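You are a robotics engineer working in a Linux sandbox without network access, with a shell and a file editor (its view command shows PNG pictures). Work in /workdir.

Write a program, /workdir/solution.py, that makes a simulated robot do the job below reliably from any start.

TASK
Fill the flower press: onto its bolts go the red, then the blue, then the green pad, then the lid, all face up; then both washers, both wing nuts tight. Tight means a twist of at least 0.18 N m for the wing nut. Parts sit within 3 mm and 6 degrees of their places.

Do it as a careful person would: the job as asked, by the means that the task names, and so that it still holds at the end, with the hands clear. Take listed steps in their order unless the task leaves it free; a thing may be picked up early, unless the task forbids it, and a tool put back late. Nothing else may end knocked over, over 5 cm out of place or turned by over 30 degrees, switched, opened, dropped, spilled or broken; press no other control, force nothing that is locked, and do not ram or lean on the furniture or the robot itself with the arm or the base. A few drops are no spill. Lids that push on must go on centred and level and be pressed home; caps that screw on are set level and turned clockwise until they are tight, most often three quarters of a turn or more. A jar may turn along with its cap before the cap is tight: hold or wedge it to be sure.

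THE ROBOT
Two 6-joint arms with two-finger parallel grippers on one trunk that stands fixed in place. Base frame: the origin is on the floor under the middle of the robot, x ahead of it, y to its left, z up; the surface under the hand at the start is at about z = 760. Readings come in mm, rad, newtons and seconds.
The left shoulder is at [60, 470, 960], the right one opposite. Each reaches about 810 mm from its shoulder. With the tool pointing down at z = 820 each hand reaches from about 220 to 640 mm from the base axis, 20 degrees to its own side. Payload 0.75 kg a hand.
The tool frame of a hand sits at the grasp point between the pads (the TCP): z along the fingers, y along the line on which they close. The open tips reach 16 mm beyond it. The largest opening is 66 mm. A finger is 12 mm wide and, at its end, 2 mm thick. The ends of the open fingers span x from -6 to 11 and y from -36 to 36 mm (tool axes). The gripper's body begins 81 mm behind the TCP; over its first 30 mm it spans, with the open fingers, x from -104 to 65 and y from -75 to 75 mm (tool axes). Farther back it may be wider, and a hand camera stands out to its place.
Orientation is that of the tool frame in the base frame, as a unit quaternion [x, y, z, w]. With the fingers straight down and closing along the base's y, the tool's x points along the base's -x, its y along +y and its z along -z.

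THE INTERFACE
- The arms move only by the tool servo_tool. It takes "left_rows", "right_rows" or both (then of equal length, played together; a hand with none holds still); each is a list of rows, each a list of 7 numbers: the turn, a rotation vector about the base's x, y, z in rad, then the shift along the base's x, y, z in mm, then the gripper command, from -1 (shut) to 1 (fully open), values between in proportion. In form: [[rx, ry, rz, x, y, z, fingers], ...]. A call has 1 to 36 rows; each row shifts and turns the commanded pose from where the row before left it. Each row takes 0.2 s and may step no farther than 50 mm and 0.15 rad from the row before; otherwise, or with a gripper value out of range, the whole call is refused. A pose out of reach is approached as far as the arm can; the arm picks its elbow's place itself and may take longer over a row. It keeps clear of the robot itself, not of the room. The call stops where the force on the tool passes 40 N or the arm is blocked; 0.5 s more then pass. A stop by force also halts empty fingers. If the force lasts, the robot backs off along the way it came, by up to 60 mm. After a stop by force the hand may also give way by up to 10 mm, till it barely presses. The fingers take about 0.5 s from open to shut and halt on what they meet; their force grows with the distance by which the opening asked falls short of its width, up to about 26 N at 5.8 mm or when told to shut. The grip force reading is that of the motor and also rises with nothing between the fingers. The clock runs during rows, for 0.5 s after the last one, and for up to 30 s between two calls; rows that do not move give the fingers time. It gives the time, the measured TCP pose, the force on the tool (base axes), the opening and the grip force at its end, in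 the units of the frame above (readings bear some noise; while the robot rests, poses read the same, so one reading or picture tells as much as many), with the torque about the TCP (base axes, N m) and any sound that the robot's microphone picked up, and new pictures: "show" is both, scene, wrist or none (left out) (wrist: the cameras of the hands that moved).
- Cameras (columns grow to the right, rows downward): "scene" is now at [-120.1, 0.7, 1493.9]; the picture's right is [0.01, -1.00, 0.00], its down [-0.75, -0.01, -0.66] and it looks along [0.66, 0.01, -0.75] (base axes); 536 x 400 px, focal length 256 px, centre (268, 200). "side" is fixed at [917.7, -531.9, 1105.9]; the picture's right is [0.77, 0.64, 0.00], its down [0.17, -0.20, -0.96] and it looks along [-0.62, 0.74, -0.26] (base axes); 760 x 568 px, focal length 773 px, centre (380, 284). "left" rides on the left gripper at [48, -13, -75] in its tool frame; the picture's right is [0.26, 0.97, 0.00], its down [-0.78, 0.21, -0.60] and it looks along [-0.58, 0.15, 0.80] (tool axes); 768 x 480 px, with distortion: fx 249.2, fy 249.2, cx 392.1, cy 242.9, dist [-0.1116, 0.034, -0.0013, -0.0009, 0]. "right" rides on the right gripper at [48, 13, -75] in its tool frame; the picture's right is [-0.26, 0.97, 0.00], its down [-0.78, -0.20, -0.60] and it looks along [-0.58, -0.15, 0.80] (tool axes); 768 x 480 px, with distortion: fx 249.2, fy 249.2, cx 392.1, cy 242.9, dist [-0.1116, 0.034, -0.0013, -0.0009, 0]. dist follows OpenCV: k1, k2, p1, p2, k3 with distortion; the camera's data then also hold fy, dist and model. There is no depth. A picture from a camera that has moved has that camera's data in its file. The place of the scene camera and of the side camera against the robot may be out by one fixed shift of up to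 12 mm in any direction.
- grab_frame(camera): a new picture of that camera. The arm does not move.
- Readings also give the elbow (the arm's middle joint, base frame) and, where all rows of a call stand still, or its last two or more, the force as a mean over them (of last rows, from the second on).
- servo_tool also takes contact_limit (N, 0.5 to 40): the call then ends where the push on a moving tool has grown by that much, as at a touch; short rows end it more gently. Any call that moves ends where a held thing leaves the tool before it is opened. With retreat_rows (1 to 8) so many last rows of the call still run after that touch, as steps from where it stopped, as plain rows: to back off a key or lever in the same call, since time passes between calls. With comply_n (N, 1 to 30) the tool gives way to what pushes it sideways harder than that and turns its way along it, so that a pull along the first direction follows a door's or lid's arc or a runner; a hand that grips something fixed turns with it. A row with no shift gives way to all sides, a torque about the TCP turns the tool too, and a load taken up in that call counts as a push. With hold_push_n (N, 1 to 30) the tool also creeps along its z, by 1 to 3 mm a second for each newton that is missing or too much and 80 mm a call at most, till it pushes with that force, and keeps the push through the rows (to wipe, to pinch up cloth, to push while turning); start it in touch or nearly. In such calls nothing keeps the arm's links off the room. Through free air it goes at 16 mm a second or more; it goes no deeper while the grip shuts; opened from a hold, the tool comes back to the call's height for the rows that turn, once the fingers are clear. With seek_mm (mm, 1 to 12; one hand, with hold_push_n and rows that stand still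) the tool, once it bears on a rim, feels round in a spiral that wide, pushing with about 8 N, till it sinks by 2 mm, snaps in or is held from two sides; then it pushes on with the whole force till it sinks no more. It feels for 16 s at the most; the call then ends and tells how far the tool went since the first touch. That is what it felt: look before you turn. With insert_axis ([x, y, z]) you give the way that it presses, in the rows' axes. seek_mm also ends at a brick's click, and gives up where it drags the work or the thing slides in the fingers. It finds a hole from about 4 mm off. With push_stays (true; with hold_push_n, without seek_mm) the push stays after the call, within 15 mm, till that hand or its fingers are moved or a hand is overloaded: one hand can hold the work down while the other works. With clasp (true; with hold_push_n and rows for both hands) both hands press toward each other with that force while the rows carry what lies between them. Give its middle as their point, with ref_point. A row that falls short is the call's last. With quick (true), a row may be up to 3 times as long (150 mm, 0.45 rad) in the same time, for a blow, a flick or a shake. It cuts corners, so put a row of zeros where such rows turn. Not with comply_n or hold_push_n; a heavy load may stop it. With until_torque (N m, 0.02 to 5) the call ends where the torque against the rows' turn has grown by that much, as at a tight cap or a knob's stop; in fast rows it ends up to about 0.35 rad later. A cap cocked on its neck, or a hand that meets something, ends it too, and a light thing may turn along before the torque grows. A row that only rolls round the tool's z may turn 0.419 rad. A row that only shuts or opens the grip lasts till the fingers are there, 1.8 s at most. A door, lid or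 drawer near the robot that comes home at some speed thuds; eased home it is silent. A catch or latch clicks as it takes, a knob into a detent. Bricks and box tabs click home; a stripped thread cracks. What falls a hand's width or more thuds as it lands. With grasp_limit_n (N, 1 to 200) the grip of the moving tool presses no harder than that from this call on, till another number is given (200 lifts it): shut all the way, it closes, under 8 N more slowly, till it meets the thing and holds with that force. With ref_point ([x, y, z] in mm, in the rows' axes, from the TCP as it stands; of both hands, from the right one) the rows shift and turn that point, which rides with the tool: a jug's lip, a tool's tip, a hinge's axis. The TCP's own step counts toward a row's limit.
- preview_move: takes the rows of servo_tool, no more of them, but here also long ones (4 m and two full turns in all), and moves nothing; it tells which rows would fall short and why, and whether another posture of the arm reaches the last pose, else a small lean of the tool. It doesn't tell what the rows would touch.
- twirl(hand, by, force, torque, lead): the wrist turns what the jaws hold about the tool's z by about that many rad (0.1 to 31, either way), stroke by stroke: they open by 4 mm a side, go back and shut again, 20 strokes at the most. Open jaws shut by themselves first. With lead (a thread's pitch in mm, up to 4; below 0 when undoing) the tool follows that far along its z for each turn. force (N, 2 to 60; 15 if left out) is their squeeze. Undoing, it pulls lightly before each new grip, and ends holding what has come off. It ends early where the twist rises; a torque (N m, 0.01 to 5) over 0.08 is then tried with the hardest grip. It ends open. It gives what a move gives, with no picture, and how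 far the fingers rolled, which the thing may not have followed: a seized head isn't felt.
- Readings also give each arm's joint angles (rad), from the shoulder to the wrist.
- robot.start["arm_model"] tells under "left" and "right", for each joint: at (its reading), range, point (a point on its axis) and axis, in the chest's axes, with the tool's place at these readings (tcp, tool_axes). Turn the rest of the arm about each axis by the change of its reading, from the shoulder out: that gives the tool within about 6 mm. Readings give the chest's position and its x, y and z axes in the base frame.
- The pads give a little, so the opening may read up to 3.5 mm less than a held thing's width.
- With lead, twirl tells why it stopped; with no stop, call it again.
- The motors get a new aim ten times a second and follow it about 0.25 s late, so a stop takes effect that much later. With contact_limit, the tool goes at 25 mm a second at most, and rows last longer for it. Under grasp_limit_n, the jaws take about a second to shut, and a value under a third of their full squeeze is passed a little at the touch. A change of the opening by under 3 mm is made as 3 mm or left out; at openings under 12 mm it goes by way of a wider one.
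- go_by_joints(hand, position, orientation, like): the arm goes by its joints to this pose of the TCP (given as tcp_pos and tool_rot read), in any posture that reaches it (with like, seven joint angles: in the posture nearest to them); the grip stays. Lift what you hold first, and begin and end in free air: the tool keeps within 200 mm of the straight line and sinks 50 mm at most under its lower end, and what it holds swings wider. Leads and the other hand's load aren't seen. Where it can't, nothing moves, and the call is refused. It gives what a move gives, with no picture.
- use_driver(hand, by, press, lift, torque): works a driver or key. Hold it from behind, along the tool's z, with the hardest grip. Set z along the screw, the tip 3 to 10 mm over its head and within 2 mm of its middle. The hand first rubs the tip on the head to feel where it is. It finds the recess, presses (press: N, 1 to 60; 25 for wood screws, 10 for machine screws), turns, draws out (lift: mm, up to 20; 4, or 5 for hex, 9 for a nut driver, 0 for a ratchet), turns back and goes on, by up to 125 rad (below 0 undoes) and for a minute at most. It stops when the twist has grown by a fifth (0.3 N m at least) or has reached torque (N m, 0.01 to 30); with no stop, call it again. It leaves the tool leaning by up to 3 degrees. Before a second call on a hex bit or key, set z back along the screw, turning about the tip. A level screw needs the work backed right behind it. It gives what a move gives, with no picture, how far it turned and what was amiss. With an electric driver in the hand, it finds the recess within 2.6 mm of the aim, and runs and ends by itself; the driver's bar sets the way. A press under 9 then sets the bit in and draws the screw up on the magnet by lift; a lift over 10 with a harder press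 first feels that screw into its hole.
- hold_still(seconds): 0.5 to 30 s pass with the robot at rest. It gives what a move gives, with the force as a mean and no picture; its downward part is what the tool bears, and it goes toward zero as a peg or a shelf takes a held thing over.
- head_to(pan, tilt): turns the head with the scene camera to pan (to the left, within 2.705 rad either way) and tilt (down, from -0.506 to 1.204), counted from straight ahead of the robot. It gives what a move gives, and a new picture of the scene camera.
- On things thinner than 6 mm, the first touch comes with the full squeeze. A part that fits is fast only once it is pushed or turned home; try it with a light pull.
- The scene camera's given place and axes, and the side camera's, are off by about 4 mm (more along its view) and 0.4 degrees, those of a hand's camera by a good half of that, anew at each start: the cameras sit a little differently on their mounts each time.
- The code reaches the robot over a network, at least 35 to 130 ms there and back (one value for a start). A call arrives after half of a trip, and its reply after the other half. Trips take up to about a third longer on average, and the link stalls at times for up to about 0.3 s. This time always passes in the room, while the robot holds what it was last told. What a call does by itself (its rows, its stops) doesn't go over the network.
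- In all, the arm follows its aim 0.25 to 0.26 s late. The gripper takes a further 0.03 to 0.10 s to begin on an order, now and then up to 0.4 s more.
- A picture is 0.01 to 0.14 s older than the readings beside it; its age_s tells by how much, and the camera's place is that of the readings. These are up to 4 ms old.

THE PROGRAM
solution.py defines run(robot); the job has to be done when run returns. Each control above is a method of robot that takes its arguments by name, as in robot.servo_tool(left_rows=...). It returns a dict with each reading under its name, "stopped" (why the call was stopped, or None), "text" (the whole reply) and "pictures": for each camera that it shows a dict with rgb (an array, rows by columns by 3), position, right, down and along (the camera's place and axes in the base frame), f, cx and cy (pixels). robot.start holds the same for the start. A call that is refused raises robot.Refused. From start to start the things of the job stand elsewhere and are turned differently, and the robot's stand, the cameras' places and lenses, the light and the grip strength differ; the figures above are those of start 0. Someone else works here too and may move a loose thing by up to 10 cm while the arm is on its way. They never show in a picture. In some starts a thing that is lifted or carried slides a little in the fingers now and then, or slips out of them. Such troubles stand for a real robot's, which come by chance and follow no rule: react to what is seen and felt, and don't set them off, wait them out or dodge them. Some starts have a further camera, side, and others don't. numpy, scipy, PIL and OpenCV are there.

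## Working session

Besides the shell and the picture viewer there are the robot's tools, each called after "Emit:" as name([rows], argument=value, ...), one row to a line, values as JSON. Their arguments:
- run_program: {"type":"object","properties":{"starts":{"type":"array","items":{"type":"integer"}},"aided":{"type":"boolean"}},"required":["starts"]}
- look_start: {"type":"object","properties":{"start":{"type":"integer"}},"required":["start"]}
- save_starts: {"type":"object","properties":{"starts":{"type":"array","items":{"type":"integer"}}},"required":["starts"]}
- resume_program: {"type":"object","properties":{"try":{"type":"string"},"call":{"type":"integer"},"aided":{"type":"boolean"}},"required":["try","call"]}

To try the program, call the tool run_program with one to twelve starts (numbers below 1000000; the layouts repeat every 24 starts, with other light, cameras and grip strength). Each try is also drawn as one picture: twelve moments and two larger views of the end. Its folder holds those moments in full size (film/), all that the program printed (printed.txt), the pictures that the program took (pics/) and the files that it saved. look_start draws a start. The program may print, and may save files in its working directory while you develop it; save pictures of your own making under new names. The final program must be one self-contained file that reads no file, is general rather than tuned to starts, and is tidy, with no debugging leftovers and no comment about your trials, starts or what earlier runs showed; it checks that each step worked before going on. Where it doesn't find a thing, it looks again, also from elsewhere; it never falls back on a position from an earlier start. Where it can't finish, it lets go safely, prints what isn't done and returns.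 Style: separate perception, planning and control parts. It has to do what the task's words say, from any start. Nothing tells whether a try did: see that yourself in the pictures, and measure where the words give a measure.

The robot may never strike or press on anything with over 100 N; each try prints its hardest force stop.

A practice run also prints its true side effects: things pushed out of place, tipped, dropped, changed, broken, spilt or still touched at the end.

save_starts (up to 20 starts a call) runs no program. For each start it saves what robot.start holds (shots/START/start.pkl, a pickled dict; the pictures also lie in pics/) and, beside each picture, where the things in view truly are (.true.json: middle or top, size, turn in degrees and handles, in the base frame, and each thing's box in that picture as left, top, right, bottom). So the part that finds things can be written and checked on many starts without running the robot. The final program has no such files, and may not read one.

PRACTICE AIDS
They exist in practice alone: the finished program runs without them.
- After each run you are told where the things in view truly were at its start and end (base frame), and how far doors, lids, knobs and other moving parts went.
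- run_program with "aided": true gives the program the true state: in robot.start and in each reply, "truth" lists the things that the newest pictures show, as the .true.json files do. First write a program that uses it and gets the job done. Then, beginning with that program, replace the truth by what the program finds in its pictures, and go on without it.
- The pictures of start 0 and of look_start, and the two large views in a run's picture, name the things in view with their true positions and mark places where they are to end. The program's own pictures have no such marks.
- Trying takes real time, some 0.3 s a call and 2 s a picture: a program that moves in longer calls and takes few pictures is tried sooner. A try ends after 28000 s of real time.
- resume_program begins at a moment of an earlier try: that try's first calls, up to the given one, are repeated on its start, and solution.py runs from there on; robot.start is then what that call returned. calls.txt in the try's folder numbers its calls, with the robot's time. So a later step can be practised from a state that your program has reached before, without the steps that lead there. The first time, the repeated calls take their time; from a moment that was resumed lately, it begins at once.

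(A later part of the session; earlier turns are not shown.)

```bash
cd /workdir; cat src/65_handling*
```

```text
# ======================================================================================
# Control 3: handling
# ======================================================================================

NUT_SINKS, PITCH = 2.7, 1.0         # how far a nut drops over its bolt before the thread begins
TIGHT_READING = 0.33                # N m at the wrist: the 0.18 asked for, the joint's friction and a margin


class HoleSearch:
    """Where a bolt may be from where it was seen, given the places at which a part has failed to drop over it."""

    def __init__(self, catch):
        steps = np.arange(-25, 26) * catch / 5
        self.catch, self.offsets = catch, np.dstack(np.meshgrid(steps, steps, [0.0]))
        distance = np.linalg.norm(self.offsets, axis=2) / catch
        self.belief = np.exp(-0.5 * distance ** 2) + 0.03 * np.exp(-0.1 * distance ** 2)

    def best(self):
        return self.offsets.reshape(-1, 3)[ndimage.gaussian_filter(self.belief, 3).argmax()]

    def rule_out(self, offset):
        self.belief *= 1 - 0.85 * np.exp(-(flat_distance(self.offsets, offset) / self.catch) ** 4)


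class Hands(Lookout):
    """Picks things up, sets them down, puts them over the bolts and turns the nuts."""

    def __init__(self, robot):
        super().__init__(robot)
        self.attempt = None

    def pick(self, move):
        arm, part = move.arm, move.part
        self.attempt = Attempt(arm, part, move.grip.tool[:3, 2], move.goal[:3, 3])
        self.travel(arm, move.grip.above(55))
        arm.open_to(max(move.grip.opening, 44))
        self.scene.estimator.loosen_height(arm.side)
        part.sure = False
        for height in (55, 20, 35):
            self.go_straight(arm, move.grip.above(height), 90)
            if self.scene.track(self.look(arm), part) and height < 55:
                break
        else:
            raise Setback("the %s is no longer where it was" % part.name)
        grip = move.grip
        arm.open_to(grip.opening)
        self._lower_around(arm, grip)
        if not arm.shut_on(grip.widths):
            raise Setback("the fingers missed the %s" % part.name)
        hold = invert(arm.tool) @ part.pose
        across = apply(hold, part.shape.hull)[:, 1]
        arm.load = Load(part, shifted(hold, -Y_AXIS * (across.min() + across.max()) / 2), grip, part.pose)
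        part.lose(part.middle)

    def _lower_around(self, arm, grip):
        for height, lift in ((12, 2.5), (0, 0.7)):
            self.go_straight(arm, grip.above(height), 40, learn=bool(height))
            if arm.settle(grip.above(height), FINGERTIP, 0.7 + height / 12, lift, tries=5) > 4 + height / 4:
                raise Setback("the %s hand is held up" % arm.side)
        if grip.bear:
            arm.bear_down(grip.bear)

    @staticmethod
    def check_load(arm):
        if not arm.holds(arm.load.grip.widths):
            raise Setback("the %s has slipped" % arm.load.part.name)

    def let_go(self, arm, z=None):
        """Open and rise. The part is expected where it was held, or level below there at the height z."""
        load, arm.load = arm.load, None
        T = arm.tool @ load.hold
        self.scene.estimator.put(load.part, T if z is None else level_pose(*T[:2, 3], z, yaw_of(T)), spread(1.5, 1.5, 0.02, 0.03))
        arm.open_to(load.grip.opening)
        self.go_straight(arm, shifted(arm.tool, UP * 45), learn=False)

    def _lay_flat(self, arm):
        """Lower the upper end of a slab that stands on the other end, as far as the hand can. It swivels in the fingers."""
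        slab, start, path = arm.load.part, arm.tool, []
        corners = apply(start @ arm.load.hold, slab.shape.hull)
        lever = apply(start, FINGERTIP) - corners[np.argsort(corners[:, 2])[:2]].mean(0)
        for angle in np.arange(4 * DEG, 86 * DEG - angle_between(lever, UP), 4 * DEG):
            tool = shifted(start, turn(unit(np.cross(UP, lever)) * angle) @ lever - lever)
            if np.isinf(self.planner.strain(arm, tool) + self.planner.crowding(arm, tool, SLAB_OPENING, slab)):
                break
            path.append(self.planner.joints(arm, tool))
        if path:
            arm.glide(path, speed=40, learn=False)

    def put_down(self, arm, goal):
        """How the part has come to rest remains to be seen."""
        part, tool = arm.load.part, goal @ invert(arm.load.hold)
        self.travel(arm, shifted(tool, UP * 10))
        self.check_load(arm)
        self.go_straight(arm, shifted(tool, UP * 1.5), 25)
        arm.settle(shifted(tool, UP * 1.5), FINGERTIP, 3, 1.2, 0.05, tries=3)
        arm.bear_down(1.5)
        if not part.shape.small and abs(goal[2, 0]) > 0.8:
            self._lay_flat(arm)
        self.let_go(arm)
        part.lose(self.scene.spot_under(part.middle))

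    def carry(self, move):
        self.pick(move)
        self.put_down(move.arm, move.goal)

    def _put_back(self, arm):
        """Set the load down as it lay or, if the hand can't do that, as the hand stood."""
        load = arm.load
        if self.planner.best_goal(arm, load.part, load.hold, load.grip.opening, [Goal(load.origin, 0)]):
            self.put_down(arm, load.origin)
        else:
            now, before = (apply(T, load.part.shape.hull)[:, 2].min() for T in (load.grip.tool @ load.hold, load.origin))
            self.put_down(arm, shifted(load.grip.tool @ load.hold, UP * max(before - now, 0)))

    def _free(self, arm):
        if arm.load and arm.opening < 1:
            arm.load.part.lose(self.scene.spot_under(apply(arm.tool, FINGERTIP)))
            arm.load = None
        if arm.load and arm.load.origin is not None:
            with contextlib.suppress(Setback):
                self._put_back(arm)
        if arm.load:
            self.let_go(arm)
        elif apply(arm.tool, FINGERTIP)[2] < OVERHEAD:
            arm.open_to(min(max(arm.fingers, arm.opening + 14), FULL_OPENING))
            self.go_straight(arm, shifted(arm.tool, UP * 50), learn=False)

    def free_hands(self):
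        """Put back what is carried, let go of all else and rise clear."""
        for arm in self.arms.values():
            with contextlib.suppress(Setback):
                if not arm.holds_press:
                    self._free(arm)
        with contextlib.suppress(Setback):
            self.release_press()

    def recover(self):
        """After a setback: note what has failed, and free the hands."""
        if self.attempt:
            self.planner.failures.append(self.attempt)
        self.attempt = None
        self.free_hands()

    # ---- Over the bolts

    def _see_load(self, arm, view):
        """Measure the load's pose in the hand; returns whether it has slid."""
        self.check_load(arm)
        load = arm.load
        hold, slid = self.scene.held_pose(view, load.part.shape, load.expected)
        if hold is None:
            raise Setback("the %s can't be made out in the fingers" % load.part.name)
        load.hold, load.expected = hold, hold if slid else load.expected
        tipped = angle_between((load.grip.tool @ hold)[:3, 2], load.origin[:3, 2])
        if tipped > (7 if load.part in self.scene.nuts else 15) * DEG:
            raise Setback("the %s has tipped in the fingers" % load.part.name)
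        return slid

    def _tool_for(self, arm, place, shift):
        """The tool's pose that has the load at `place` in the frame of the press, then shifted."""
        return shifted(self.scene.press.pose @ place @ invert(arm.load.hold), shift)

    def _see_bolts(self, arm, place, bolts):
        scene, press = self.scene, self.scene.press
        points = apply(press.pose, [point + rim for bolt in bolts for point in (bolt.tip, bolt.foot + UP * bolt.seat)
                                    for rim in 6 * circle(4)])
        scene.estimator.loosen(press, spread(0.5, 0.05, 0.001, 0.004))
        scene.estimator.loosen_height(arm.side)
        peeks = self.planner.peeks(arm, self.cameras[arm.side], self._tool_for(arm, place, UP * 11), points)
        self.travel(arm, peeks[0])
        seen = False
        for tool in peeks:
            self.go_straight(arm, tool, 90)
            view = self.look(arm)
            self._see_load(arm, view)
            seen = scene.track(view, press)
            seen |= any([scene.track_bolt(view, bolt) for bolt in bolts])
        if not seen:
            press.sure = False
            raise Setback("the press is no longer where it was")

    def _touch_down(self, arm, tool, catch, depth):
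        """Bring the load just over its place and bear down. Returns how far from there it landed."""
        point = arm.load.hold[:3, 3]
        self.go_straight(arm, shifted(tool, UP * 6), learn=False)
        arc = arm.shoulder_arc(point)[0]
        spin = 0.03 if arm.load.part.shape.small else 0.005
        arm.settle(shifted(tool, arc * 3.5), point, catch, 1.4, spin, tries=4)
        height = -arm.miss(tool, point)[2]
        arm.settle(shifted(tool, arc * height), point, 0.4 * catch, 1.0, spin)
        landing = -arm.miss(tool, point)[:3]
        arm.bear_down(landing[2] + depth)
        return landing - arc * landing[2]

    def depth_on(self, arm, bolts):
        """How far the load's underside is below the tips of the bolts, at the least."""
        return apply(invert(arm.tool @ arm.load.hold) @ self.scene.press.pose, [bolt.tip for bolt in bolts])[:, 2].min()

    def landings(self, arm, place, bolts, catch, enough):
        """Try to get the load's holes over the bolts, and yield whenever it has sunk by `enough`.
        At `place` its underside is level with their tips; it drops over them from up to `catch` off."""
        search, depths, sunk = HoleSearch(catch), [0.0], False
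        for attempt in range(12):
            if sunk or attempt % 4 == 0:
                self._see_bolts(arm, place, bolts)
            offset, level = search.best(), np.clip(np.median(depths), -2.5, 1.5)
            tool = self._tool_for(arm, place, offset - UP * level)
            search.rule_out(offset + self._touch_down(arm, tool, catch, enough + 6))
            if 0.9 < self.depth_on(arm, bolts) - level < enough:        # it may have just begun to sink
                self.go_straight(arm, shifted(arm.tool, -UP * 7), 12, learn=False)
            if self._see_load(arm, self.look(arm)):
                search = HoleSearch(catch)
            depths.append(self.depth_on(arm, bolts))
            sunk = depths[-1] > level + enough
            if sunk:
                yield
            self.go_straight(arm, shifted(arm.tool, UP * 8), 30, learn=False)
        raise Setback("the %s won't go over the bolt" % arm.load.part.name)

    def lower_load(self, arm, seat):
        """Down along the bolts until the load, or the fingertips under it, are at `seat` in the frame of the press."""
        tips = apply(invert(arm.load.hold), finger_corners(FINGER_CUTS[:1], 0, 0))[:, 2].min()
        seat = shifted(seat, UP * max(-tips, 0))
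        step = -arm.miss(self._tool_for(arm, seat, 0), arm.load.hold[:3, 3])[:3] * [0.5, 0.5, 1]
        for _ in range(3):
            self.go_straight(arm, shifted(arm.tool, -step), 25, learn=False)
            self.check_load(arm)
            step = -arm.miss(self._tool_for(arm, seat, 0), arm.load.hold[:3, 3])[2] * UP
            if step[2] < 1.8:
                return
        if step[2] > 5:
            raise Setback("the %s sticks on the bolts" % arm.load.part.name)

    # ---- The press

    def hold_press(self, move):
        """Grip the base, slide it to the move's goal and hold it down there."""
        arm, press = move.arm, self.scene.press
        self.pick(move)
        hold, arm.load, arm.holds_press = arm.load.hold, None, True
        self._note_press(arm.tool @ hold)
        tool = move.goal @ invert(press.pose) @ arm.tool
        if flat_distance(tool[:3, 3], arm.tool[:3, 3]) > 3:
            self.go_straight(arm, tool, 50, learn=False)
            arm.settle(tool, FINGERTIP, 3, 3, 0.03, tries=2)
        self.go_straight(arm, shifted(arm.tool, -UP * 8), 20, learn=False)
        self._note_press(arm.tool @ hold)

    def _note_press(self, T):
        self.scene.estimator.put(self.scene.press, level_pose(*T[:2, 3], TABLE_Z, yaw_of(T)), spread(1.2, 0.2, 0.005, 0.012))

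    def release_press(self):
        for arm in (arm for arm in self.arms.values() if arm.holds_press):
            arm.holds_press = False
            arm.follow([arm.q], learn=False)
            arm.open_to(SLAB_OPENING)
            self.go_straight(arm, shifted(arm.tool, UP * 60), learn=False)
            self._note_press(self.scene.press.pose)
            self.scene.press.sure = self.scene.track(self.look(arm), self.scene.press)

    def slide_press(self, move):
        self.hold_press(move)
        self.release_press()

    # ---- Turning a nut

    def _turn(self, arm, tool, hub, end, step, push):
        """Turn the gripped nut clockwise until the last joint is at `end` or the nut is tight. Returns whether it is."""
        angle, firm = end - arm.wrist, 0
        path = self.planner.stroke(arm, shifted(tool, -UP * push), hub, angle)
        arm.load.origin = None
        for piece in np.array_split(path, min(int(abs(angle) / step) + 1, len(path))):
            arm.follow(list(piece), learn=False, rest=False)
            self.check_load(arm)
            firm = firm + 1 if arm.torque[2] > TIGHT_READING - 0.04 else 0
            if arm.torque[2] > TIGHT_READING and (firm > 1 or arm.twist > TIGHT_READING):
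                return True
        return False

    def _release_nut(self, arm, z):
        """Relax the wrist, open, and note where the nut is on its bolt."""
        arm.follow([arm.q], learn=False, rest=False)
        nut, T = arm.load.part, arm.tool @ arm.load.hold
        arm.load = None
        self.scene.estimator.put(nut, level_pose(*T[:2, 3], z, yaw_of(T)), spread(1.0, 0.3, 0.01, 0.08))
        arm.open_to(Nut.size + 14)

    def _is_on_bolt(self, arm):
        """Nudge the held nut both ways along the press: on the bolt it can't move against the hand that holds the press."""
        tool, along, places = shifted(arm.tool, -UP * 3), self.scene.press.pose[:3, 0], []
        for shift in (4.5, -4.5, 0):
            self.go_straight(arm, shifted(tool, along * shift), 25, learn=False)
            places.append((arm.tool - self.planner.other(arm).tool)[:3, 3] @ along)
        self.check_load(arm)
        return places[0] - places[1] < 3

    def start_nut(self, arm, bolt):
        """Put the held nut over the bolt and turn it as far as the wrist goes, so that the thread takes."""
        tip, origin = apply(self.scene.press.pose, bolt.tip), arm.load.origin
        tool = hub_tool(tip, self.planner.azimuth_at(arm, tip, WRIST_TURN - 20 * DEG))
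        place = invert(self.scene.press.pose) @ level_pose(*tip, yaw_of(tool @ arm.load.hold))
        for _ in self.landings(arm, place, [bolt], 0.55, NUT_SINKS / 3):
            angle = arm.wrist + WRIST_TURN
            self._turn(arm, arm.tool, (arm.tool @ arm.load.hold)[:3, 3], -WRIST_TURN, 7.0, 4.0)
            if self._is_on_bolt(arm):
                self._release_nut(arm, tip[2] - NUT_SINKS - PITCH * angle / (2 * np.pi))
                return
            arm.load.origin = origin

    def _over_nut(self, arm, nut):
        """The tool's pose at which a stroke begins."""
        hub = nut.pose[:3, 3]
        middle = self.planner.azimuth_at(arm, hub, STROKE_END[arm.side] + 110 * DEG)
        return hub_tool(hub, middle + wrap(yaw_of(nut.pose) - middle, np.pi))

    def return_to_nut(self, arm, nut, T):
        """Lower the open hand around a nut that is already on its bolt, at about the pose T."""
        self.scene.estimator.put(nut, T, spread(1.5, 0.5, 0.02, 0.1))
        self.travel(arm, shifted(self._over_nut(arm, nut), UP * 30))
        arm.open_to(Nut.size + 14)
        if not self.scene.track(self.look(arm), nut):
            nut.sure = False
            raise Setback("the wing nut is no longer on its bolt")
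        self.go_straight(arm, self._over_nut(arm, nut), 40)

    def turn_nut(self, arm, nut, seat):
        """One stroke: turn the open hand back, grip the hub and turn on. Returns whether the nut is tight."""
        start = self.planner.joints(arm, self._over_nut(arm, nut))
        back = self.planner.stroke(arm, self._over_nut(arm, nut), nut.pose[:3, 3], arm.wrist - arm.kin.sense * start[5])
        arm.follow(back[-2::-1] + [start])
        nut.sure = False
        self.scene.track(self.look(arm), nut)
        tool, hub = self._over_nut(arm, nut), nut.pose[:3, 3]
        grip = Grip(tool, Nut.size + 14, held_widths(Nut.width), 0)
        if arm.settle(tool, FINGERTIP, 0.8, 1.2, 0.06, tries=5) > 4 or not arm.shut_on(grip.widths):
            raise Setback("the fingers missed the nut's hub")
        arm.load = Load(nut, invert(tool) @ nut.pose, grip, None)
        before, near_seat = arm.wrist, hub[2] < seat + 1.3
        tight = self._turn(arm, tool, hub, STROKE_END[arm.side], 0.45 if near_seat else 1.7, 1.0)
        self._release_nut(arm, max(seat, hub[2] - PITCH * (before - arm.wrist) / (2 * np.pi)))
        if tight and hub[2] > seat + 2:
            raise Setback("the wing nut jams above its washer")
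        return tight
```

```bash
cd /workdir; cat src/70_job* src/50_control*
```

```text
# ======================================================================================
# The job
# ======================================================================================

class Job:
    """Each step first looks how things stand, so it can be taken up again after a setback."""

    def __init__(self, robot):
        self.hands = Hands(robot)
        self.scene, self.planner, self.arms = self.hands.scene, self.hands.planner, self.hands.arms
        self.press, self.bolts = self.scene.press, self.scene.press.shape.bolts
        self.home, self.surveys = None, itertools.count()

    def steps(self):
        scene = self.scene
        yield "find the parts", self.survey
        for slab in (*scene.pads, scene.lid):
            yield "put the %s on" % slab.name, functools.partial(self.stack, slab)
        yield "find both washers", functools.partial(self.share_out, scene.washers)
        for side in SIDES:
            yield "put the %s washer on" % side, functools.partial(self.fit_washer, side)
        yield "find both wing nuts", functools.partial(self.share_out, scene.nuts)
        yield "stand the wing nuts up", functools.partial(self.stand_nuts, SIDES)
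        for side in reversed(SIDES):
            yield "tighten the %s wing nut" % side, functools.partial(self.fasten, side)
        yield "slide the press back to its place", self.slide_home

    def survey(self):
        self.hands.survey(next(self.surveys))

    def share_out(self, parts):
        """Sort two like parts by side."""
        for part in parts:
            if part.pose is None:
                self.hands.locate(part)
        parts.sort(key=lambda part: -part.middle[1])

    def _note_home(self):
        if self.home is None:
            self.home = self.press.pose

    def _make_room(self, part, plan):
        """Slide the press out of the way of a move that `plan` can't find so far."""
        self.hands.locate(self.press)
        self._note_home()
        move = self.planner.make_room(plan)
        part.sure = False
        if not move:
            raise Setback("no hand can get at the %s" % part.name)
        self.hands.slide_press(move)

    # ---- Pads, lid and washers

    def _sits_at(self, part, seat):
        """Does the part lie level at this point of the press?"""
        T = invert(self.press.pose) @ part.pose
        in_line = part.shape.small or abs(wrap(yaw_of(T), np.pi)) < 3 * DEG
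        return np.linalg.norm(T[:3, 3] - seat) < 3 and tilt_of(T) < 5 * DEG and in_line

    def _fit(self, move, bolts, catch):
        hands, arm = self.hands, move.arm
        seat = invert(self.press.pose) @ move.goal
        hands.pick(move)
        next(hands.landings(arm, shifted(seat, UP * (BOLT_TOP - seat[2, 3])), bolts, catch, 3.0))
        hands.lower_load(arm, seat)
        hands.let_go(arm, (self.press.pose @ seat)[2, 3])
        move.part.sure = self.scene.track(hands.look(arm), move.part)
        if not self._sits_at(move.part, seat[:3, 3]):
            move.part.sure = self.press.sure = False

    def _fill(self, part, seat, turns, grips_for, bolts, catch, relay):
        """Get the part to its seat on the press; `relay` plans a move that brings it nearer first."""
        def direct():
            goals = turned_goals(self.press.pose @ pose(seat), turns)
            return tilt_of(part.pose) < 35 * DEG and self.planner.choose(self.arms.values(), part, grips_for, goals)

        for attempt in range(6):
            self.hands.locate(part)
            self.hands.locate(self.press)
            if self._sits_at(part, seat):
                part.lose(None)
                return
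            move = direct()
            detour = (not move or move.cost > 4 + 3 * attempt) and relay()
            if detour and (not move or detour.cost + 2 < move.cost):
                self.hands.carry(detour)
            elif move:
                self._fit(move, bolts, catch)
            else:
                self._make_room(part, lambda: direct() or relay())
        raise Setback("the %s doesn't sit in its place" % part.name)

    def stack(self, slab):
        self._fill(slab, UP * self.press.shape.height, 2, stacking_grips, self.bolts.values(), 1.6,
                   lambda: self.planner.relay_slab(slab))
        self.press.shape.add_slab(slab.shape)

    def fit_washer(self, side):
        washer, bolt = self.scene.washers[SIDES.index(side)], self.bolts[side]
        user = min(self.arms.values(), key=lambda arm: flat_distance(apply(self.press.pose, bolt.foot), arm.kin.shoulder))
        self._fill(washer, bolt.foot + UP * bolt.seat, 24, upright_grips, [bolt], 0.55,
                   lambda: self.planner.relay(washer, user))
        bolt.add_washer()

    # ---- Wing nuts

    def _nut_for(self, side):
        return self.scene.nuts[SIDES.index(side)]

    def _hub_move(self, side):
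        nut = self._nut_for(side)
        return self.planner.choose([self.arms[side]], nut, hub_grips, [Goal(nut.pose, 0)])

    def _stands_ready(self, side):
        """Is the nut upright, where its hand can take it from straight above, and out of the press's way?"""
        nut = self._nut_for(side)
        self.hands.locate(nut)
        return tilt_of(nut.pose) < 10 * DEG and self.planner.waiting_room(nut.middle, self.arms[side]) > 26 and self._hub_move(side)

    def stand_nuts(self, sides):
        def relay():
            return next(filter(None, (self.planner.relay(self._nut_for(side), self.arms[side]) for side in sides)), None)

        for _ in range(9):
            sides = [side for side in sides if not self._stands_ready(side)]
            if not sides:
                return
            move = relay()
            if move:
                self.hands.carry(move)
            else:
                self._make_room(self._nut_for(sides[0]), relay)
        raise Setback("a wing nut won't stand")

    def _hold_press_for(self, worker, bolt):
        """The other hand slides the press into the worker's reach and holds it there."""
        planner, holder = self.planner, self.planner.other(worker)
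        self._note_home()
        move = planner.choose([holder], self.press, functools.partial(press_grips, bolt=bolt),
                              planner.press_goals(worker, bolt, self.home))
        if not move:
            raise Setback("the press is out of the %s hand's reach" % holder.side)
        self.hands.hold_press(move)

    def fasten(self, side):
        hands, arm, bolt, nut = self.hands, self.arms[side], self.bolts[side], self._nut_for(side)
        hands.locate(self.press)
        hands.locate(nut)
        on_press = invert(self.press.pose) @ nut.pose
        if flat_distance(on_press[:3, 3], bolt.foot) < 4 and tilt_of(on_press) < 15 * DEG:
            self._hold_press_for(arm, bolt)
            height = np.clip(on_press[2, 3], bolt.seat, BOLT_TOP - NUT_SINKS)
            hands.return_to_nut(arm, nut, self.press.pose @ level_pose(*bolt.foot[:2], height, yaw_of(on_press)))
        else:
            self.stand_nuts([side])
            self._hold_press_for(arm, bolt)
            move = self._hub_move(side)
            if not move:
                raise Setback("the hand can't get at the wing nut")
            hands.pick(move)
            hands.start_nut(arm, bolt)
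        if not any(hands.turn_nut(arm, nut, TABLE_Z + bolt.seat) for _ in range(22)):
            raise Setback("the wing nut doesn't get tight")
        nut.lose(None)
        bolt.add_nut()
        hands.free_hands()

    def _press_is_at(self, T):
        step = step_between(self.press.pose, T)
        return np.linalg.norm(step[:2]) < 12 and abs(step[5]) < 8 * DEG

    def slide_home(self):
        for _ in range(3):
            self.hands.locate(self.press)
            move = not self._press_is_at(self.home) and self.planner.way_home(self.home)
            if not move or self._press_is_at(move.goal):
                break
            self.hands.slide_press(move)
        if flat_distance(self.press.pose[:3, 3], self.home[:3, 3]) > 35:
            raise Setback("the press can't be slid back")


def persist(robot, hands, name, step):
    """Try a step a few times, with the hands freed after each setback."""
    for _ in range(10):
        try:
            step()
            return True
        except (Setback, robot.Refused, np.linalg.LinAlgError) as setback:
            print("Setback in '%s': %s" % (name, setback))
            hands.recover()
    return False


def run(robot):
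    job = Job(robot)
    steps = list(job.steps())
    while steps and persist(robot, job.hands, *steps[0]):
        steps.pop(0)
    for arm in job.arms.values():
        with contextlib.suppress(Setback):
            job.hands.park(arm)
    print("Not done: " + "; ".join(name for name, _ in steps) if steps else "The press is filled and both wing nuts are tight.")

# ======================================================================================
# Control 1: the arms
# ======================================================================================

MAX_ROWS = 36
WRIST_STIFFNESS = 10.0      # N m per rad


class Load:
    """What a hand carries. `hold` is the part's pose in the tool's frame, and `expected` the one in which it was gripped
    or to which it has slid. `origin` is the pose that it was taken from, or None if it can't be put back there."""

    def __init__(self, part, hold, grip, origin):
        self.part, self.hold, self.expected, self.grip, self.origin = part, hold, hold, grip, origin


class JointLag:
    """Learns how far each soft joint stays off its command: sag under gravity, and friction."""

    def __init__(self):
        # Per joint: constant part, part per gravity lever, half width of the friction band.
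        self.terms = np.array([[0, 0, 3], [-7, 6.7, 6], [5, 0, 5], [0, 6, 3], [1, 5, 3.5], [0, 0, 3]]) * 1e-3
        spread = np.array([[2, 0, 1], [6, 2, 1.5], [6, 2, 2], [2, 3, 1], [2, 3, 1], [2, 0, 1]]) * 1e-3
        self.cov = np.array([np.diag(s ** 2) for s in spread])

    @staticmethod
    def _features(lever, direction):
        loaded = 1 + np.array([0, 0.5, 0, 0, 0, 0]) * np.abs(lever)
        return np.stack([np.ones(6), lever, -direction * loaded], 1)

    def predict(self, lever, direction):
        return (self._features(lever, direction) * self.terms).sum(1)

    def learn(self, lever, direction, lag, travel):
        self.cov[:, 0, 0] += (0.0004 + min(0.01 * travel, 0.003)) ** 2
        for j, f in enumerate(self._features(lever, direction)):
            if direction[j]:
                gain = self.cov[j] @ f / (f @ self.cov[j] @ f + 0.002 ** 2)
                self.terms[j] += gain * np.clip(lag[j] - f @ self.terms[j], -0.015, 0.015)
                self.cov[j] -= np.outer(gain, f @ self.cov[j])
        self.terms[:, 2] = np.maximum(self.terms[:, 2], 0.001)


class Arm:
    """Moves one arm along joint paths, making up for sag and friction."""

    JUMP = np.array([1.0, 2.2, 2.2, 1.5, 1.5, 1.5]) * 1e-3      # scatter of a joint once it is moved at all

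    def __init__(self, robot, side, on_reply):
        self.robot, self.side, self.on_reply = robot, side, on_reply
        self.kin = Kinematics(robot.start, side)
        self.lag = JointLag()
        self.fingers = FULL_OPENING
        self.read(robot.start)
        self.aim, self.adrift = self.q.copy(), True
        self.load, self.holds_press = None, False

    def read(self, reply):
        """Merge the coarse joint readings with the finer reading of the tool."""
        q = np.array(reply[self.side + "_joint angles"])[JOINTS]
        read = pose(reply[self.side + "_tcp_pos"], Rotation.from_quat(reply[self.side + "_tool_rot"]).as_matrix())
        weight = 1 / np.array([0.17, 0.17, 0.17, 0.0008, 0.0008, 0.0008])
        J = self.kin.jacobian(q, self.kin.tool(q)[:3, 3]) * weight[:, None]
        error = step_between(self.kin.read_tool(q), read) * weight
        self.q = q + np.linalg.solve(J.T @ J + np.eye(6) / 0.0006 ** 2, J.T @ error)
        self.opening = reply[self.side + "_opening"]
        self.force = np.array(reply[self.side + "_force"])
        self.torque = np.array(reply[self.side + "_wrist_torque"])

    @property
    def tool(self):
        return self.kin.tool(self.q)

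    @property
    def wrist(self):
        """The last joint's angle, anticlockwise for a hand that points down."""
        return self.kin.sense * self.q[5]

    @property
    def twist(self):
        """The clockwise torque of the last joint in N m, from how far it trails its command."""
        return WRIST_STIFFNESS * self.kin.sense * (self.q[5] - self.aim[5])

    def _lever(self, q):
        return -self.kin.jacobian(q, apply(self.kin.tool(q), (0, 0, -110)))[2] / 100

    def command_for(self, q, direction=np.zeros(6)):
        return q - self.lag.predict(self._lever(q), direction)

    def reset_aim(self):
        """Rows are steps from the robot's own commanded pose. When that is in doubt, give the arm an absolute aim,
        and learn its lag anew."""
        self.lag = JointLag()
        aim = self.command_for(self.q)
        T = self.kin.read_tool(aim)
        with contextlib.suppress(self.robot.Refused):
            self.on_reply(self.robot.go_by_joints(
                hand=self.side, position=T[:3, 3].tolist(), like=np.insert(aim, 2, 0).tolist(),
                orientation=Rotation.from_matrix(T[:3, :3]).as_quat().tolist()))
            self.aim, self.adrift = aim, False

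    def send(self, aims, fingers=None):
        """Command one row per aim, or several for a long step."""
        rows, last = [], self.kin.read_tool(self.aim)
        for aim, opening in zip(aims, np.broadcast_to(self.fingers if fingers is None else fingers, len(aims))):
            T = self.kin.read_tool(aim)
            step, last, self.fingers = step_between(last, T), T, opening
            pieces = int(max(np.linalg.norm(step[:3]) / 48, np.linalg.norm(step[3:]) / 0.148)) + 1
            rows += [np.roll(step / pieces, 3).tolist() + [float(np.clip(2 * opening / FULL_OPENING - 1, -1, 1))]] * pieces
        for first in range(0, len(rows), MAX_ROWS):
            reply = self.robot.servo_tool(**{self.side + "_rows": rows[first:first + MAX_ROWS]})
            self.on_reply(reply)
            if reply["stopped"]:
                self.aim, self.adrift = self.command_for(self.q), True
                raise Setback(reply["stopped"])
        self.aim = aims[-1]

    def follow(self, path, learn=True, rest=True):
        """Go through one joint vector per row, then centre the command in the friction band."""
        direction, mark, aims = np.zeros(6), self.q.copy(), []
        for q in path:
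            moved = np.abs(q - mark) > 0.0004
            direction, mark = np.where(moved, np.sign(q - mark), direction), np.where(moved, q, mark)
            aims.append(self.command_for(q, direction))
        travel = np.abs(path[-1] - self.q).max()
        self.send(aims + ([aims[-1], aims[-1], self.command_for(path[-1])] if rest else []))
        if learn and np.abs(self.q - path[-1]).max() > 0.035:
            self.adrift = True
        elif learn:
            self.lag.learn(self._lever(self.q), direction, self.q - aims[-1], travel)

    def _eased(self, qs, speed):
        tools = [self.kin.tool(q) for q in qs]
        steps = np.array([step_between(a, b) for a, b in zip(tools, tools[1:])])
        lengths = np.maximum.reduce([np.linalg.norm(steps[:, :3], axis=1), 260 * np.linalg.norm(steps[:, 3:], axis=1),
                                     np.abs(np.diff(qs, axis=0) * [500, 400, 300, 230, 230, 230]).max(1)])
        along = np.concatenate([[0], np.cumsum(lengths + 1e-6)])
        share = [1.0]
        while max(share) * along[-1] > 0.2 * speed:
            n = len(share) + 1
            share = np.minimum(np.minimum(np.arange(1, n + 1), np.arange(n, 0, -1)), 4) ** 1.5
            share = share / share.sum()
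        return list(np.stack([np.interp(np.cumsum(share) * along[-1], along, qs[:, j]) for j in range(6)], 1))

    def glide(self, *legs, speed=150.0, learn=True):
        """Ease through each list of joint waypoints in turn, at up to `speed` mm a second."""
        path = [self.q]
        for leg in legs:
            path += self._eased(np.array([path[-1], *leg]), speed)
        self.follow(path[1:], learn)

    def correction(self, target, point, tolerance):
        """Joints that bring `point` of the tool nearest to its target, leaving alone those that gain too little."""
        at = self.tool @ pose(point)
        error = step_between(at, target @ pose(point)) / tolerance
        J = self.kin.jacobian(self.q, at[:3, 3]) / np.asarray(tolerance)[:, None]
        scatter = (J ** 2).sum(0) * self.JUMP ** 2
        best, least = np.zeros(6), error @ error
        for used in itertools.product((0.0, 1.0), repeat=6):
            A = J * used
            change = np.linalg.solve(A.T @ A + np.eye(6) / 0.3 ** 2, A.T @ error)
            cost = np.sum((A @ change - error) ** 2) + scatter @ used
            if cost < least:
                best, least = change, cost
        return self.q + best

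    def miss(self, target, point):
        return step_between(self.tool @ pose(point), target @ pose(point))

    def settle(self, target, point, slide, lift, spin=0.015, tries=6):
        """Correct until `point` of the tool is that near to where the target pose puts it. Returns how far off it stays."""
        tolerance = np.array([slide, slide, lift, 0.015, 0.015, spin])
        for _ in range(tries):
            q = self.correction(target, point, tolerance)
            if (np.abs(self.miss(target, point)) < tolerance).all() or np.array_equal(q, self.q):
                break
            self.glide([q], speed=40)
        return np.linalg.norm(self.miss(target, point)[:3])

    def shoulder_arc(self, point):
        """How a point of the tool shifts, and the joints that do it, as the shoulder alone raises it by 1 mm."""
        shift = self.kin.jacobian(self.q, apply(self.tool, point))[:3, 1]
        return shift / shift[2], np.eye(6)[1] / shift[2]

    def bear_down(self, distance):
        """Aim lower with the shoulder alone, so that the other joints stay put in their friction."""
        self.glide([self.q - self.shoulder_arc(FINGERTIP)[1] * distance], speed=12, learn=False)

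    def open_to(self, opening):
        if abs(opening - self.fingers) > 1:
            self.send([self.aim] * 4, np.linspace(self.opening, opening, 4)[[0, 1, 3, 3]])

    def shut_on(self, widths):
        """Shut gently, then hard. Returns whether the opening has come to rest in the range `widths`."""
        self.send([self.aim] * 6, np.append(np.linspace(self.opening, widths[0], 5)[1:], [0, 0]))
        return self.holds(widths)

    def holds(self, widths):
        return widths[0] < self.opening < widths[1]
```

```bash
cd /workdir; cat src/60_looking* src/45_planning*; cat dev/trace.py
```

```text
# ======================================================================================
# Control 2: moving about and looking
# ======================================================================================

PARK = {side: pose((250, 430 * sign, 1000), hand_axes(-10 * DEG * sign)) for side, sign in OUTWARD.items()}
SWEEP = {"left": [(330, 190), (330, 0), (470, 30), (470, 220), (620, 230), (620, 40)],
         "right": [(330, -30), (330, -230), (470, -260), (470, -80), (600, -120), (600, -280)]}


class Lookout:
    """Moves the hands through free air and finds things with their cameras."""

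    def __init__(self, robot):
        self.robot = robot
        self.arms = {side: Arm(robot, side, self._read) for side in SIDES}
        self.cameras = {side: HandCamera(robot.start, side) for side in SIDES}
        self.scene = Scene({side: arm.kin for side, arm in self.arms.items()}, self.cameras)
        self.planner = Planner(self.scene, self.arms)

    def _read(self, reply):
        for arm in self.arms.values():
            arm.read(reply)

    def pause(self):
        self._read(self.robot.hold_still(seconds=0.5))

    def _take_route(self, arm, tool, floor):
        for _ in range(2):
            if arm.adrift:
                arm.reset_aim()
            arm.glide(*self.planner.route(arm, tool, floor), speed=120 if arm.load else 180)
            if not arm.adrift:
                break

    def park(self, arm):
        if flat_distance(arm.tool[:3, 3], PARK[arm.side][:3, 3]) > 60:
            self._take_route(arm, PARK[arm.side], OVERHEAD)

    def travel(self, arm, tool, floor=0.0):
        if not self.planner.other(arm).holds_press:
            self.park(self.planner.other(arm))
        self._take_route(arm, tool, floor)

    def go_straight(self, arm, tool, speed=60, learn=True):
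        arm.glide(self.planner.line(arm, arm.tool, tool), speed=speed, learn=learn)

    def look(self, arm):
        self.pause()
        raw = self.robot.grab_frame(camera=arm.side)["pictures"][arm.side]["rgb"]
        in_the_way = [self.planner.other_hand(arm)]
        if arm.load:
            in_the_way.append((arm.load.part.shape, arm.tool @ arm.load.hold))
        view = View(raw, self.cameras[arm.side], arm.q, arm.opening, in_the_way)
        self.scene.estimator.begin(view)
        return view

    def views_from(self, arm, tools):
        for tool in tools:
            if tool is not None:
                self.travel(arm, tool, OVERHEAD)
                arm.open_to(FULL_OPENING)
                yield self.look(arm)

    # ---- The whole table

    def sweep(self, arm, variant):
        """Views of the arm's half of the table; each variant looks from other places."""
        shift = 35 * circle(5)[variant % 5] * bool(variant)
        axes = hand_axes(-25 * DEG * OUTWARD[arm.side] * (variant % 4))
        return self.views_from(arm, (self.planner.viewpoint(arm, self.cameras[arm.side], shift + (*point, TABLE_Z), 240, axes)
                                     for point in SWEEP[arm.side]))

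    def _twisted_views(self, arm):
        """Views of a pad and of the press with the wrist turned and bent every way, which tell its errors apart."""
        scene, sign = self.scene, OUTWARD[arm.side]
        pad = min(scene.known(scene.press), key=lambda part: flat_distance(part.middle, (scene.press.middle + arm.kin.shoulder) / 2))
        for part, azimuth, lean, roll in ((pad, -120, 0, 0), (pad, -120, 25, -90), (pad, 50, 25, 30), (pad, 50, 0, 0),
                                          (scene.press, -20, 30, 0)):
            axes = hand_axes(azimuth * sign * DEG, lean * DEG, roll * sign * DEG)
            yield from self.views_from(arm, [self.planner.viewpoint(arm, self.cameras[arm.side], part.middle, 195, axes)])

    def survey(self, variant):
        """Learn the errors of both arms and find the parts."""
        scene, views = self.scene, []
        scene.forget()
        left, right = self.arms.values()
        for arm in (left, right):
            swept = list(self.sweep(arm, variant))
            scene.estimator.absorb_fingers(swept)
            views += map(scene.study, swept)
        if scene.press.pose is None or len(scene.known()) < 2:
            raise Setback("the press or the pads are not in sight")
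        for arm in (right, left):
            views += map(scene.study, self._twisted_views(arm))
        if not scene.restudy(views):
            raise Setback("the views don't agree")
        scene.map_table(views)
        for part in (*scene.pads, scene.lid, *scene.washers, *scene.nuts):
            if not part.sure:
                self._examine_spots(views, part, 2)
        scene.map_table([])

    # ---- One part

    def _close_views(self, part, point, low):
        """Three close views of a place."""
        for arm in sorted(self.arms.values(), key=lambda arm: flat_distance(point, arm.kin.shoulder)
                          + 0.3 * flat_distance(point, arm.tool[:3, 3])):
            tools = self.planner.close_viewpoints(arm, self.cameras[arm.side], part, point, low)[:3]
            if tools and not arm.holds_press:
                return list(self.views_from(arm, sorted(tools, key=lambda T: arm.kin.solve(T)[5] * np.sign(-arm.q[5]))))
        return []

    def inspect(self, part, point):
        """Look for the part at a place, and for a small one also from low down if in doubt. Returns the first views."""
        views = self._close_views(part, point, low=False)
        hint = self.scene.identify(views, part, point)
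        if hint is not None and part.shape.small and self.scene.on_table(hint + 45 * circle(8)).mean() > 0.7:
            self.scene.identify(self._close_views(part, hint, low=True), part, hint)
        return views

    def _examine_spots(self, views, part, count):
        """Search the views; unless that is conclusive, look closely at the likeliest spots."""
        for spot in self.scene.search(views, part)[:count]:
            if not part.sure:
                self.inspect(part, spot)
        return part.sure

    def locate(self, part):
        """Make sure of the part's place: where it was, then near there, then all over the table."""
        if part.sure:
            return
        point = part.trail if part.pose is None else part.middle
        if point is not None:
            views = self.inspect(part, point)
            if part.sure or self._examine_spots(views, part, 1):
                return
        for variant in (1, 2):
            views = [view for arm in self.arms.values() if not arm.holds_press for view in self.sweep(arm, variant)]
            if self._examine_spots(views, part, 3):
                return
        raise Setback("the %s is not in sight" % part.name)


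# ======================================================================================
# Planning 1: ways to grip
# ======================================================================================

Goal = namedtuple("Goal", "pose cost")
SLAB_OPENING = 61
LYING_LEANS = *range(-35, 46, 5), 48, 51


class Grip(namedtuple("Grip", "tool opening widths cost bear", defaults=[0.0])):
    """The tool's pose, the opening beforehand, the range of openings that mean a good hold, what speaks against it,
    and how much farther down to aim so that the fingertips bear on the table."""

    def above(self, height):
        """A pose on the way in, with the part in the plane midway between the fingers."""
        return shifted(self.tool, unit(UP - self.tool[:3, 1] * self.tool[2, 1]) * height)


def hand_axes(azimuth, lean=0.0, roll=0.0):
    """Fingers down, then leaning toward the azimuth; the camera is on the far side from it, low if lean > 0."""
    return turn(UP * azimuth) @ turn(-Y_AXIS * lean) @ np.diag([-1.0, 1.0, -1.0]) @ turn(UP * roll)


def pinch(point, axes, floor):
    """The tool pose that has the point midway between the fingers and their lowest corner at the height `floor`."""
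    depth = (point[2] - floor - FINGER_CUTS[0, 1] * abs(axes[2, 0])) / -axes[2, 2]
    return pose(point + axes @ (UP * depth - FINGERTIP), axes)


def held_widths(width):
    return width - 4.0, width + 1.8


def width_grips(part, alongs, leans):
    """A slab across its width, if there is room with the fingertips past its lower face.
    With a slight lean the camera sees both holes."""
    T = part.pose if part.pose[2, 2] > 0 else part.shape.turned_over(part.pose)
    return [Grip(T @ pinch(part.shape.middle / 2 + X_AXIS * along, hand_axes(azimuth, lean * DEG), floor), SLAB_OPENING,
                 held_widths(SLAB_WIDTH), cost + ((lean - 15) / 25) ** 2 + ((abs(along) - alongs[0]) / 25) ** 2)
            for floor, cost in ((-4.5, 0), (1.2, 1), (4.5, 8)) for azimuth in (0, np.pi) for lean in leans for along in alongs]


def slab_grips(part):
    return width_grips(part, (0, -10, 10, -20, 20, -35, 35, -60, 60), range(-30, 41, 5))


def stacking_grips(part):
    """For a slab that is to go over the bolts: from a hand that leans far, it hides them."""
    return [grip._replace(cost=grip.cost + 5 * ramp(-grip.tool[2, 0], np.sin(30 * DEG), np.sin(38 * DEG)))
            for grip in slab_grips(part)]


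def end_grips(part):
    """A slab near one end, to turn it over like a page."""
    return [grip._replace(cost=grip.cost / 3) for grip in width_grips(part, (55, -55), range(-55, 56, 5))]


def edge_grips(part):
    """A slab that leans steeply, by the faces at its upper edge; the jaws may have to turn it into line."""
    shape, upper, grips = part.shape, np.sign(part.pose[2, 1]), []
    for along, askew, depth, azimuth, lean in itertools.product(range(-80, 81, 20), (0, -18, 18), (16, 8), (0, np.pi), (-25, 0, 25, 40)):
        frame = part.pose @ pose((along, upper * (SLAB_WIDTH - depth) / 2, shape.height / 2), turn(-X_AXIS * upper * (90 + askew) * DEG))
        grips.append(Grip(frame @ pinch(np.zeros(3), hand_axes(azimuth, lean * DEG), -depth / 2), round(shape.height + depth + 6),
                          (shape.height - 4, shape.height + 5), (along / 60) ** 2 + (askew / 18) ** 2 + (lean / 35) ** 2 + 32 / depth))
    return grips


def upright_grips(part):
    """A flat washer by its rim, or a standing nut by its hub."""
    is_nut = isinstance(part.shape, Nut)
    return [Grip(part.pose @ pinch(UP * 5.5, hand_axes(azimuth * DEG, lean * DEG), 2.0 if is_nut and not lean else 1.0),
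                 round(part.shape.width + 15), held_widths(part.shape.width), (lean / 30) ** 2)
            for azimuth in range(0, 360, 180 if is_nut else 15) for lean in (0, 10, 20, 28, 35, 42, -10, -20, -28, -35)]


def askew_grips(part):
    """A standing nut by its hub from another side, only to move it; the fingers turn its wings out of their way."""
    return [Grip(part.pose @ pinch(UP * 5.5, hand_axes((side + askew) * DEG, lean * DEG), 1.0), round(part.shape.size + 6),
                 (part.shape.width - 4, part.shape.width + 8), 1 + (lean / 30) ** 2 + (askew / 35) ** 2)
            for side in (0, 180) for askew in (-25, 25, -45, 45, -60, 60) for lean in LYING_LEANS]


def hub_grips(part):
    """Straight down, so that the wrist can turn the nut."""
    return [grip for grip in upright_grips(part) if not grip.cost]


def span_grips(part):
    """A lying part where it is widest, so that leaning the hand over sets it upright. A nut may have one wing down:
    the hand tilts a little to that side, and the low corners of the fingers go to the wings' tips."""
    shape, T, grips = part.shape, part.pose, []
    foot = np.append(apply(T, shape.waist)[:2], apply(T, shape.hull)[:, 2].min())
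    level = unit(np.cross(UP, T[:3, 2]))
    roll = np.cross(level, T[:3, 0]) * np.sign(T[:3, 0] @ level) * isinstance(shape, Nut)
    for azimuth, lean in itertools.product((-90, 90), LYING_LEANS):
        axes = turn(roll / 4) @ hand_axes(azimuth_of(level) + azimuth * DEG, lean * DEG)
        tips = (foot - unit(axes[:, 0] * [1, 1, 0]) * 5.3 * np.sin(2.5 * lean * DEG)
                + UP * (1.2 + np.abs(axes[2, :2]) @ [6, shape.size / 2]))
        grips.append(Grip(pose(tips - axes @ FINGERTIP, axes), round(shape.size + 10), held_widths(shape.size), (lean / 45) ** 2, 4.0))
    return grips


def axis_grips(part):
    """A lying part along its axis, only to bring it nearer; the fingers turn it into line."""
    shape, T = part.shape, part.pose
    length, low = shape.hull[:, 2].max(), apply(T, shape.hull)[:, 2].min()
    return [Grip(pinch(apply(T, UP * length / 2), hand_axes(azimuth_of(T[:3, 2]) + (side + askew) * DEG, lean * DEG), low + 1.2),
                 round(length + 24), (shape.height - 4, length + 8), (lean / 45) ** 2 + (askew / 20) ** 2)
            for side in (-90, 90) for askew in (0, -12, 12, -24, 24) for lean in LYING_LEANS]


def press_grips(part, bolt=None):
    """By the sides of the base, clear of the bolts and of a hand that works on the given one."""
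    grips, skin = [], gripper(FULL_OPENING).skin
    for along, azimuth, lean in itertools.product(range(-70, 71, 10), (0, np.pi), (-36, -30, -20, 20, 30, 38, 45)):
        tool = pinch(np.array([along, 0, 8.0]), hand_axes(azimuth, lean * DEG), 2.5)
        points = apply(tool, skin)
        body = points[skin[:, 2] < -60]
        gap = min(part.shape.gap(body).min(), Sweep().gap(points - bolt.foot).min() if bolt else np.inf)
        if gap > 5:
            grips.append(Grip(part.pose @ tool, SLAB_OPENING, (SLAB_WIDTH - 4, SLAB_WIDTH + 3),
                              ramp(gap, 15, 5) + (along / 120) ** 2))
    return grips


def hub_tool(hub, azimuth):
    """The pose of a hand that is to turn a nut whose underside is at the point `hub`."""
    return pinch(hub + UP * 5, hand_axes(azimuth), hub[2] + 2.5)

import time as _time
np.set_printoptions(precision=2,suppress=True,linewidth=200)
_G={'log':None,'t':0,'d':0}
def _ps(T):
    return 'None' if T is None else '(%.1f %.1f %.1f y%.1f t%.1f)'%(*T[:3,3],yaw_of(T)/DEG,tilt_of(T)/DEG)
def _say(*a): print('%4d %5.0f %s'%(_G['log'].n-1,_G['t'],' '*_G['d'])+' '.join(str(x) for x in a),flush=True,file=_G.get('f'))
def _tr(cls,name,before=None,after=None):
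    f=getattr(cls,name)
    def g(s,*a,**k):
        if before: _say(name,before(s,*a,**k)); _G['d']+=1
        try: r=f(s,*a,**k)
        finally: _G['d']-=bool(before)
        if after:
            m=after(s,r,*a,**k)
            if m: _say(name,'->',m)
        return r
    setattr(cls,name,g)
_ln=lambda T:round(-np.arcsin(T[2,0]*.99999)/DEG)
def _rd(s,r,reply): _G['t']=reply.get('clock',0)
_tr(Lookout,'_read',None,_rd)
_tr(Lookout,'survey',lambda s,v:v,lambda s,r,v:'\n'+'\n'.join('      %s %s %s'%(p.name,_ps(p.pose),p.sure) for p in s.scene.known())+'\n'+'\n'.join('      %s %s'%(a.kin.offsets/DEG,a.kin.stand) for a in s.arms.values()))
_tr(Lookout,'inspect',lambda s,p,pt:'%s %s'%(p.name,pt))
_tr(Lookout,'_close_views',None,lambda s,r,p,pt,low:low and 'LOW %d'%len(r))
_tr(Scene,'_accept',None,lambda s,r,p,m,e:'%s %s %.2f %s'%(p.name,r,m.support,_ps(m.pose)))
_tr(Scene,'_follow',None,lambda s,r,v,p,sh,pl:s.bare_votes.any() and '%s %s %s'%(p.name,type(sh).__name__,r and '%.2f n%.0f d%s'%(r.support,r.amount,step_between(p.pose,r.pose)*[1,1,1,57,57,57])))
_tr(Estimator,'absorb',None,lambda s,r,p,*a:not r and _G['t']>150 and p.name+' REJECTED')
_tr(Scene,'held_pose',None,lambda s,r,v,sh,e:'None' if r[0] is None else '%s %s'%(step_between(e,r[0])*[1,1,1,57,57,57],r[1]))
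_tr(Hands,'pick',lambda s,m:'%s %s %s %s c%.1f lean %d/%d goal %s'%(m.arm.side,m.part.name,_ps(m.part.pose),getattr(m.grips_for,'__name__','press'),m.cost,_ln(m.grip.tool),_ln(m.goal@invert(m.part.pose)@m.grip.tool),_ps(m.goal)))
_tr(Hands,'_lower_around',None,lambda s,r,a,g:'miss %s'%(a.miss(g.tool,FINGERTIP)*[1,1,1,57,57,57]))
_tr(Arm,'shut_on',None,lambda s,r,w:'%s %.1f'%(r,s.opening))
_tr(Hands,'_touch_down',None,lambda s,r,a,t,*k:'landing %s miss %s F%s'%(r[:2],a.miss(t,a.load.hold[:3,3])*[1,1,1,57,57,57],a.force))
_tr(Hands,'depth_on',None,lambda s,r,*a:'%.1f'%r)
_tr(Arm,'reset_aim',None,lambda s,r:'%s %s'%(s.side,s.adrift))
_tr(View,'print_share',None,lambda s,r,sl,T,b:r is not None and '%s %.2f'%(sl.colour,r))
_tr(Hands,'let_go',lambda s,a,*k:_ps(a.tool@a.load.hold))
_tr(Hands,'_turn',None,lambda s,r,a,t,hub,*k:'%s wrist %.0f tq %.2f twist %.2f open %.1f z %.1f hub %.1f'%(r,a.wrist/DEG,a.torque[2],a.twist,a.opening,(a.tool@a.load.hold)[2,3],hub[2]))
_tr(Hands,'hold_press',None,lambda s,r,*a:_ps(s.scene.press.pose))
_print=print
def print(*a,**k):
    _print(*a,**k)
    if 'file' not in k and 'f' in _G: _say('!!',*a)
_persist=persist
def persist(robot,hands,name,step):
    _say('==',name,'cpu %.0f'%_time.process_time()); return _persist(robot,hands,name,step)
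_run=run
def run(robot):
    _G['log']=robot if type(robot).__name__=='Playback' else _Log(robot)
    if _G['log'] is not robot: _G['f']=open('trace.txt','w')
    _run(_G['log']); _say('end cpu %.0f'%_time.process_time())
import pickle as _pickle
class _P(_pickle.Pickler):
    def persistent_id(s,o):
        if isinstance(o,type) and o.__module__==Job.__module__ and globals().get(o.__name__) is o: return o.__name__
        return 'x' if type(o).__name__ in('_Log','Playback','method','count') else None
_ji0=Job.__init__
def _ji1(s,r): _G['job']=s; _G['cases']=0; _ji0(s,r)
Job.__init__=_ji1
_id0=Scene.identify
def _id1(s,views,part,point):
    if 'f' in _G and _G['cases']<22 and _G['log'].n>75:
        _G['cases']+=1
        try: _P(open('case_%d_%s.pkl'%(_G['log'].n-1,part.name[:3]),'wb')).dump((_G['job'],views,part,point,None))
        except Exception as e: _say('pickle',repr(e))
    return _id0(s,views,part,point)
Scene.identify=_id1
```

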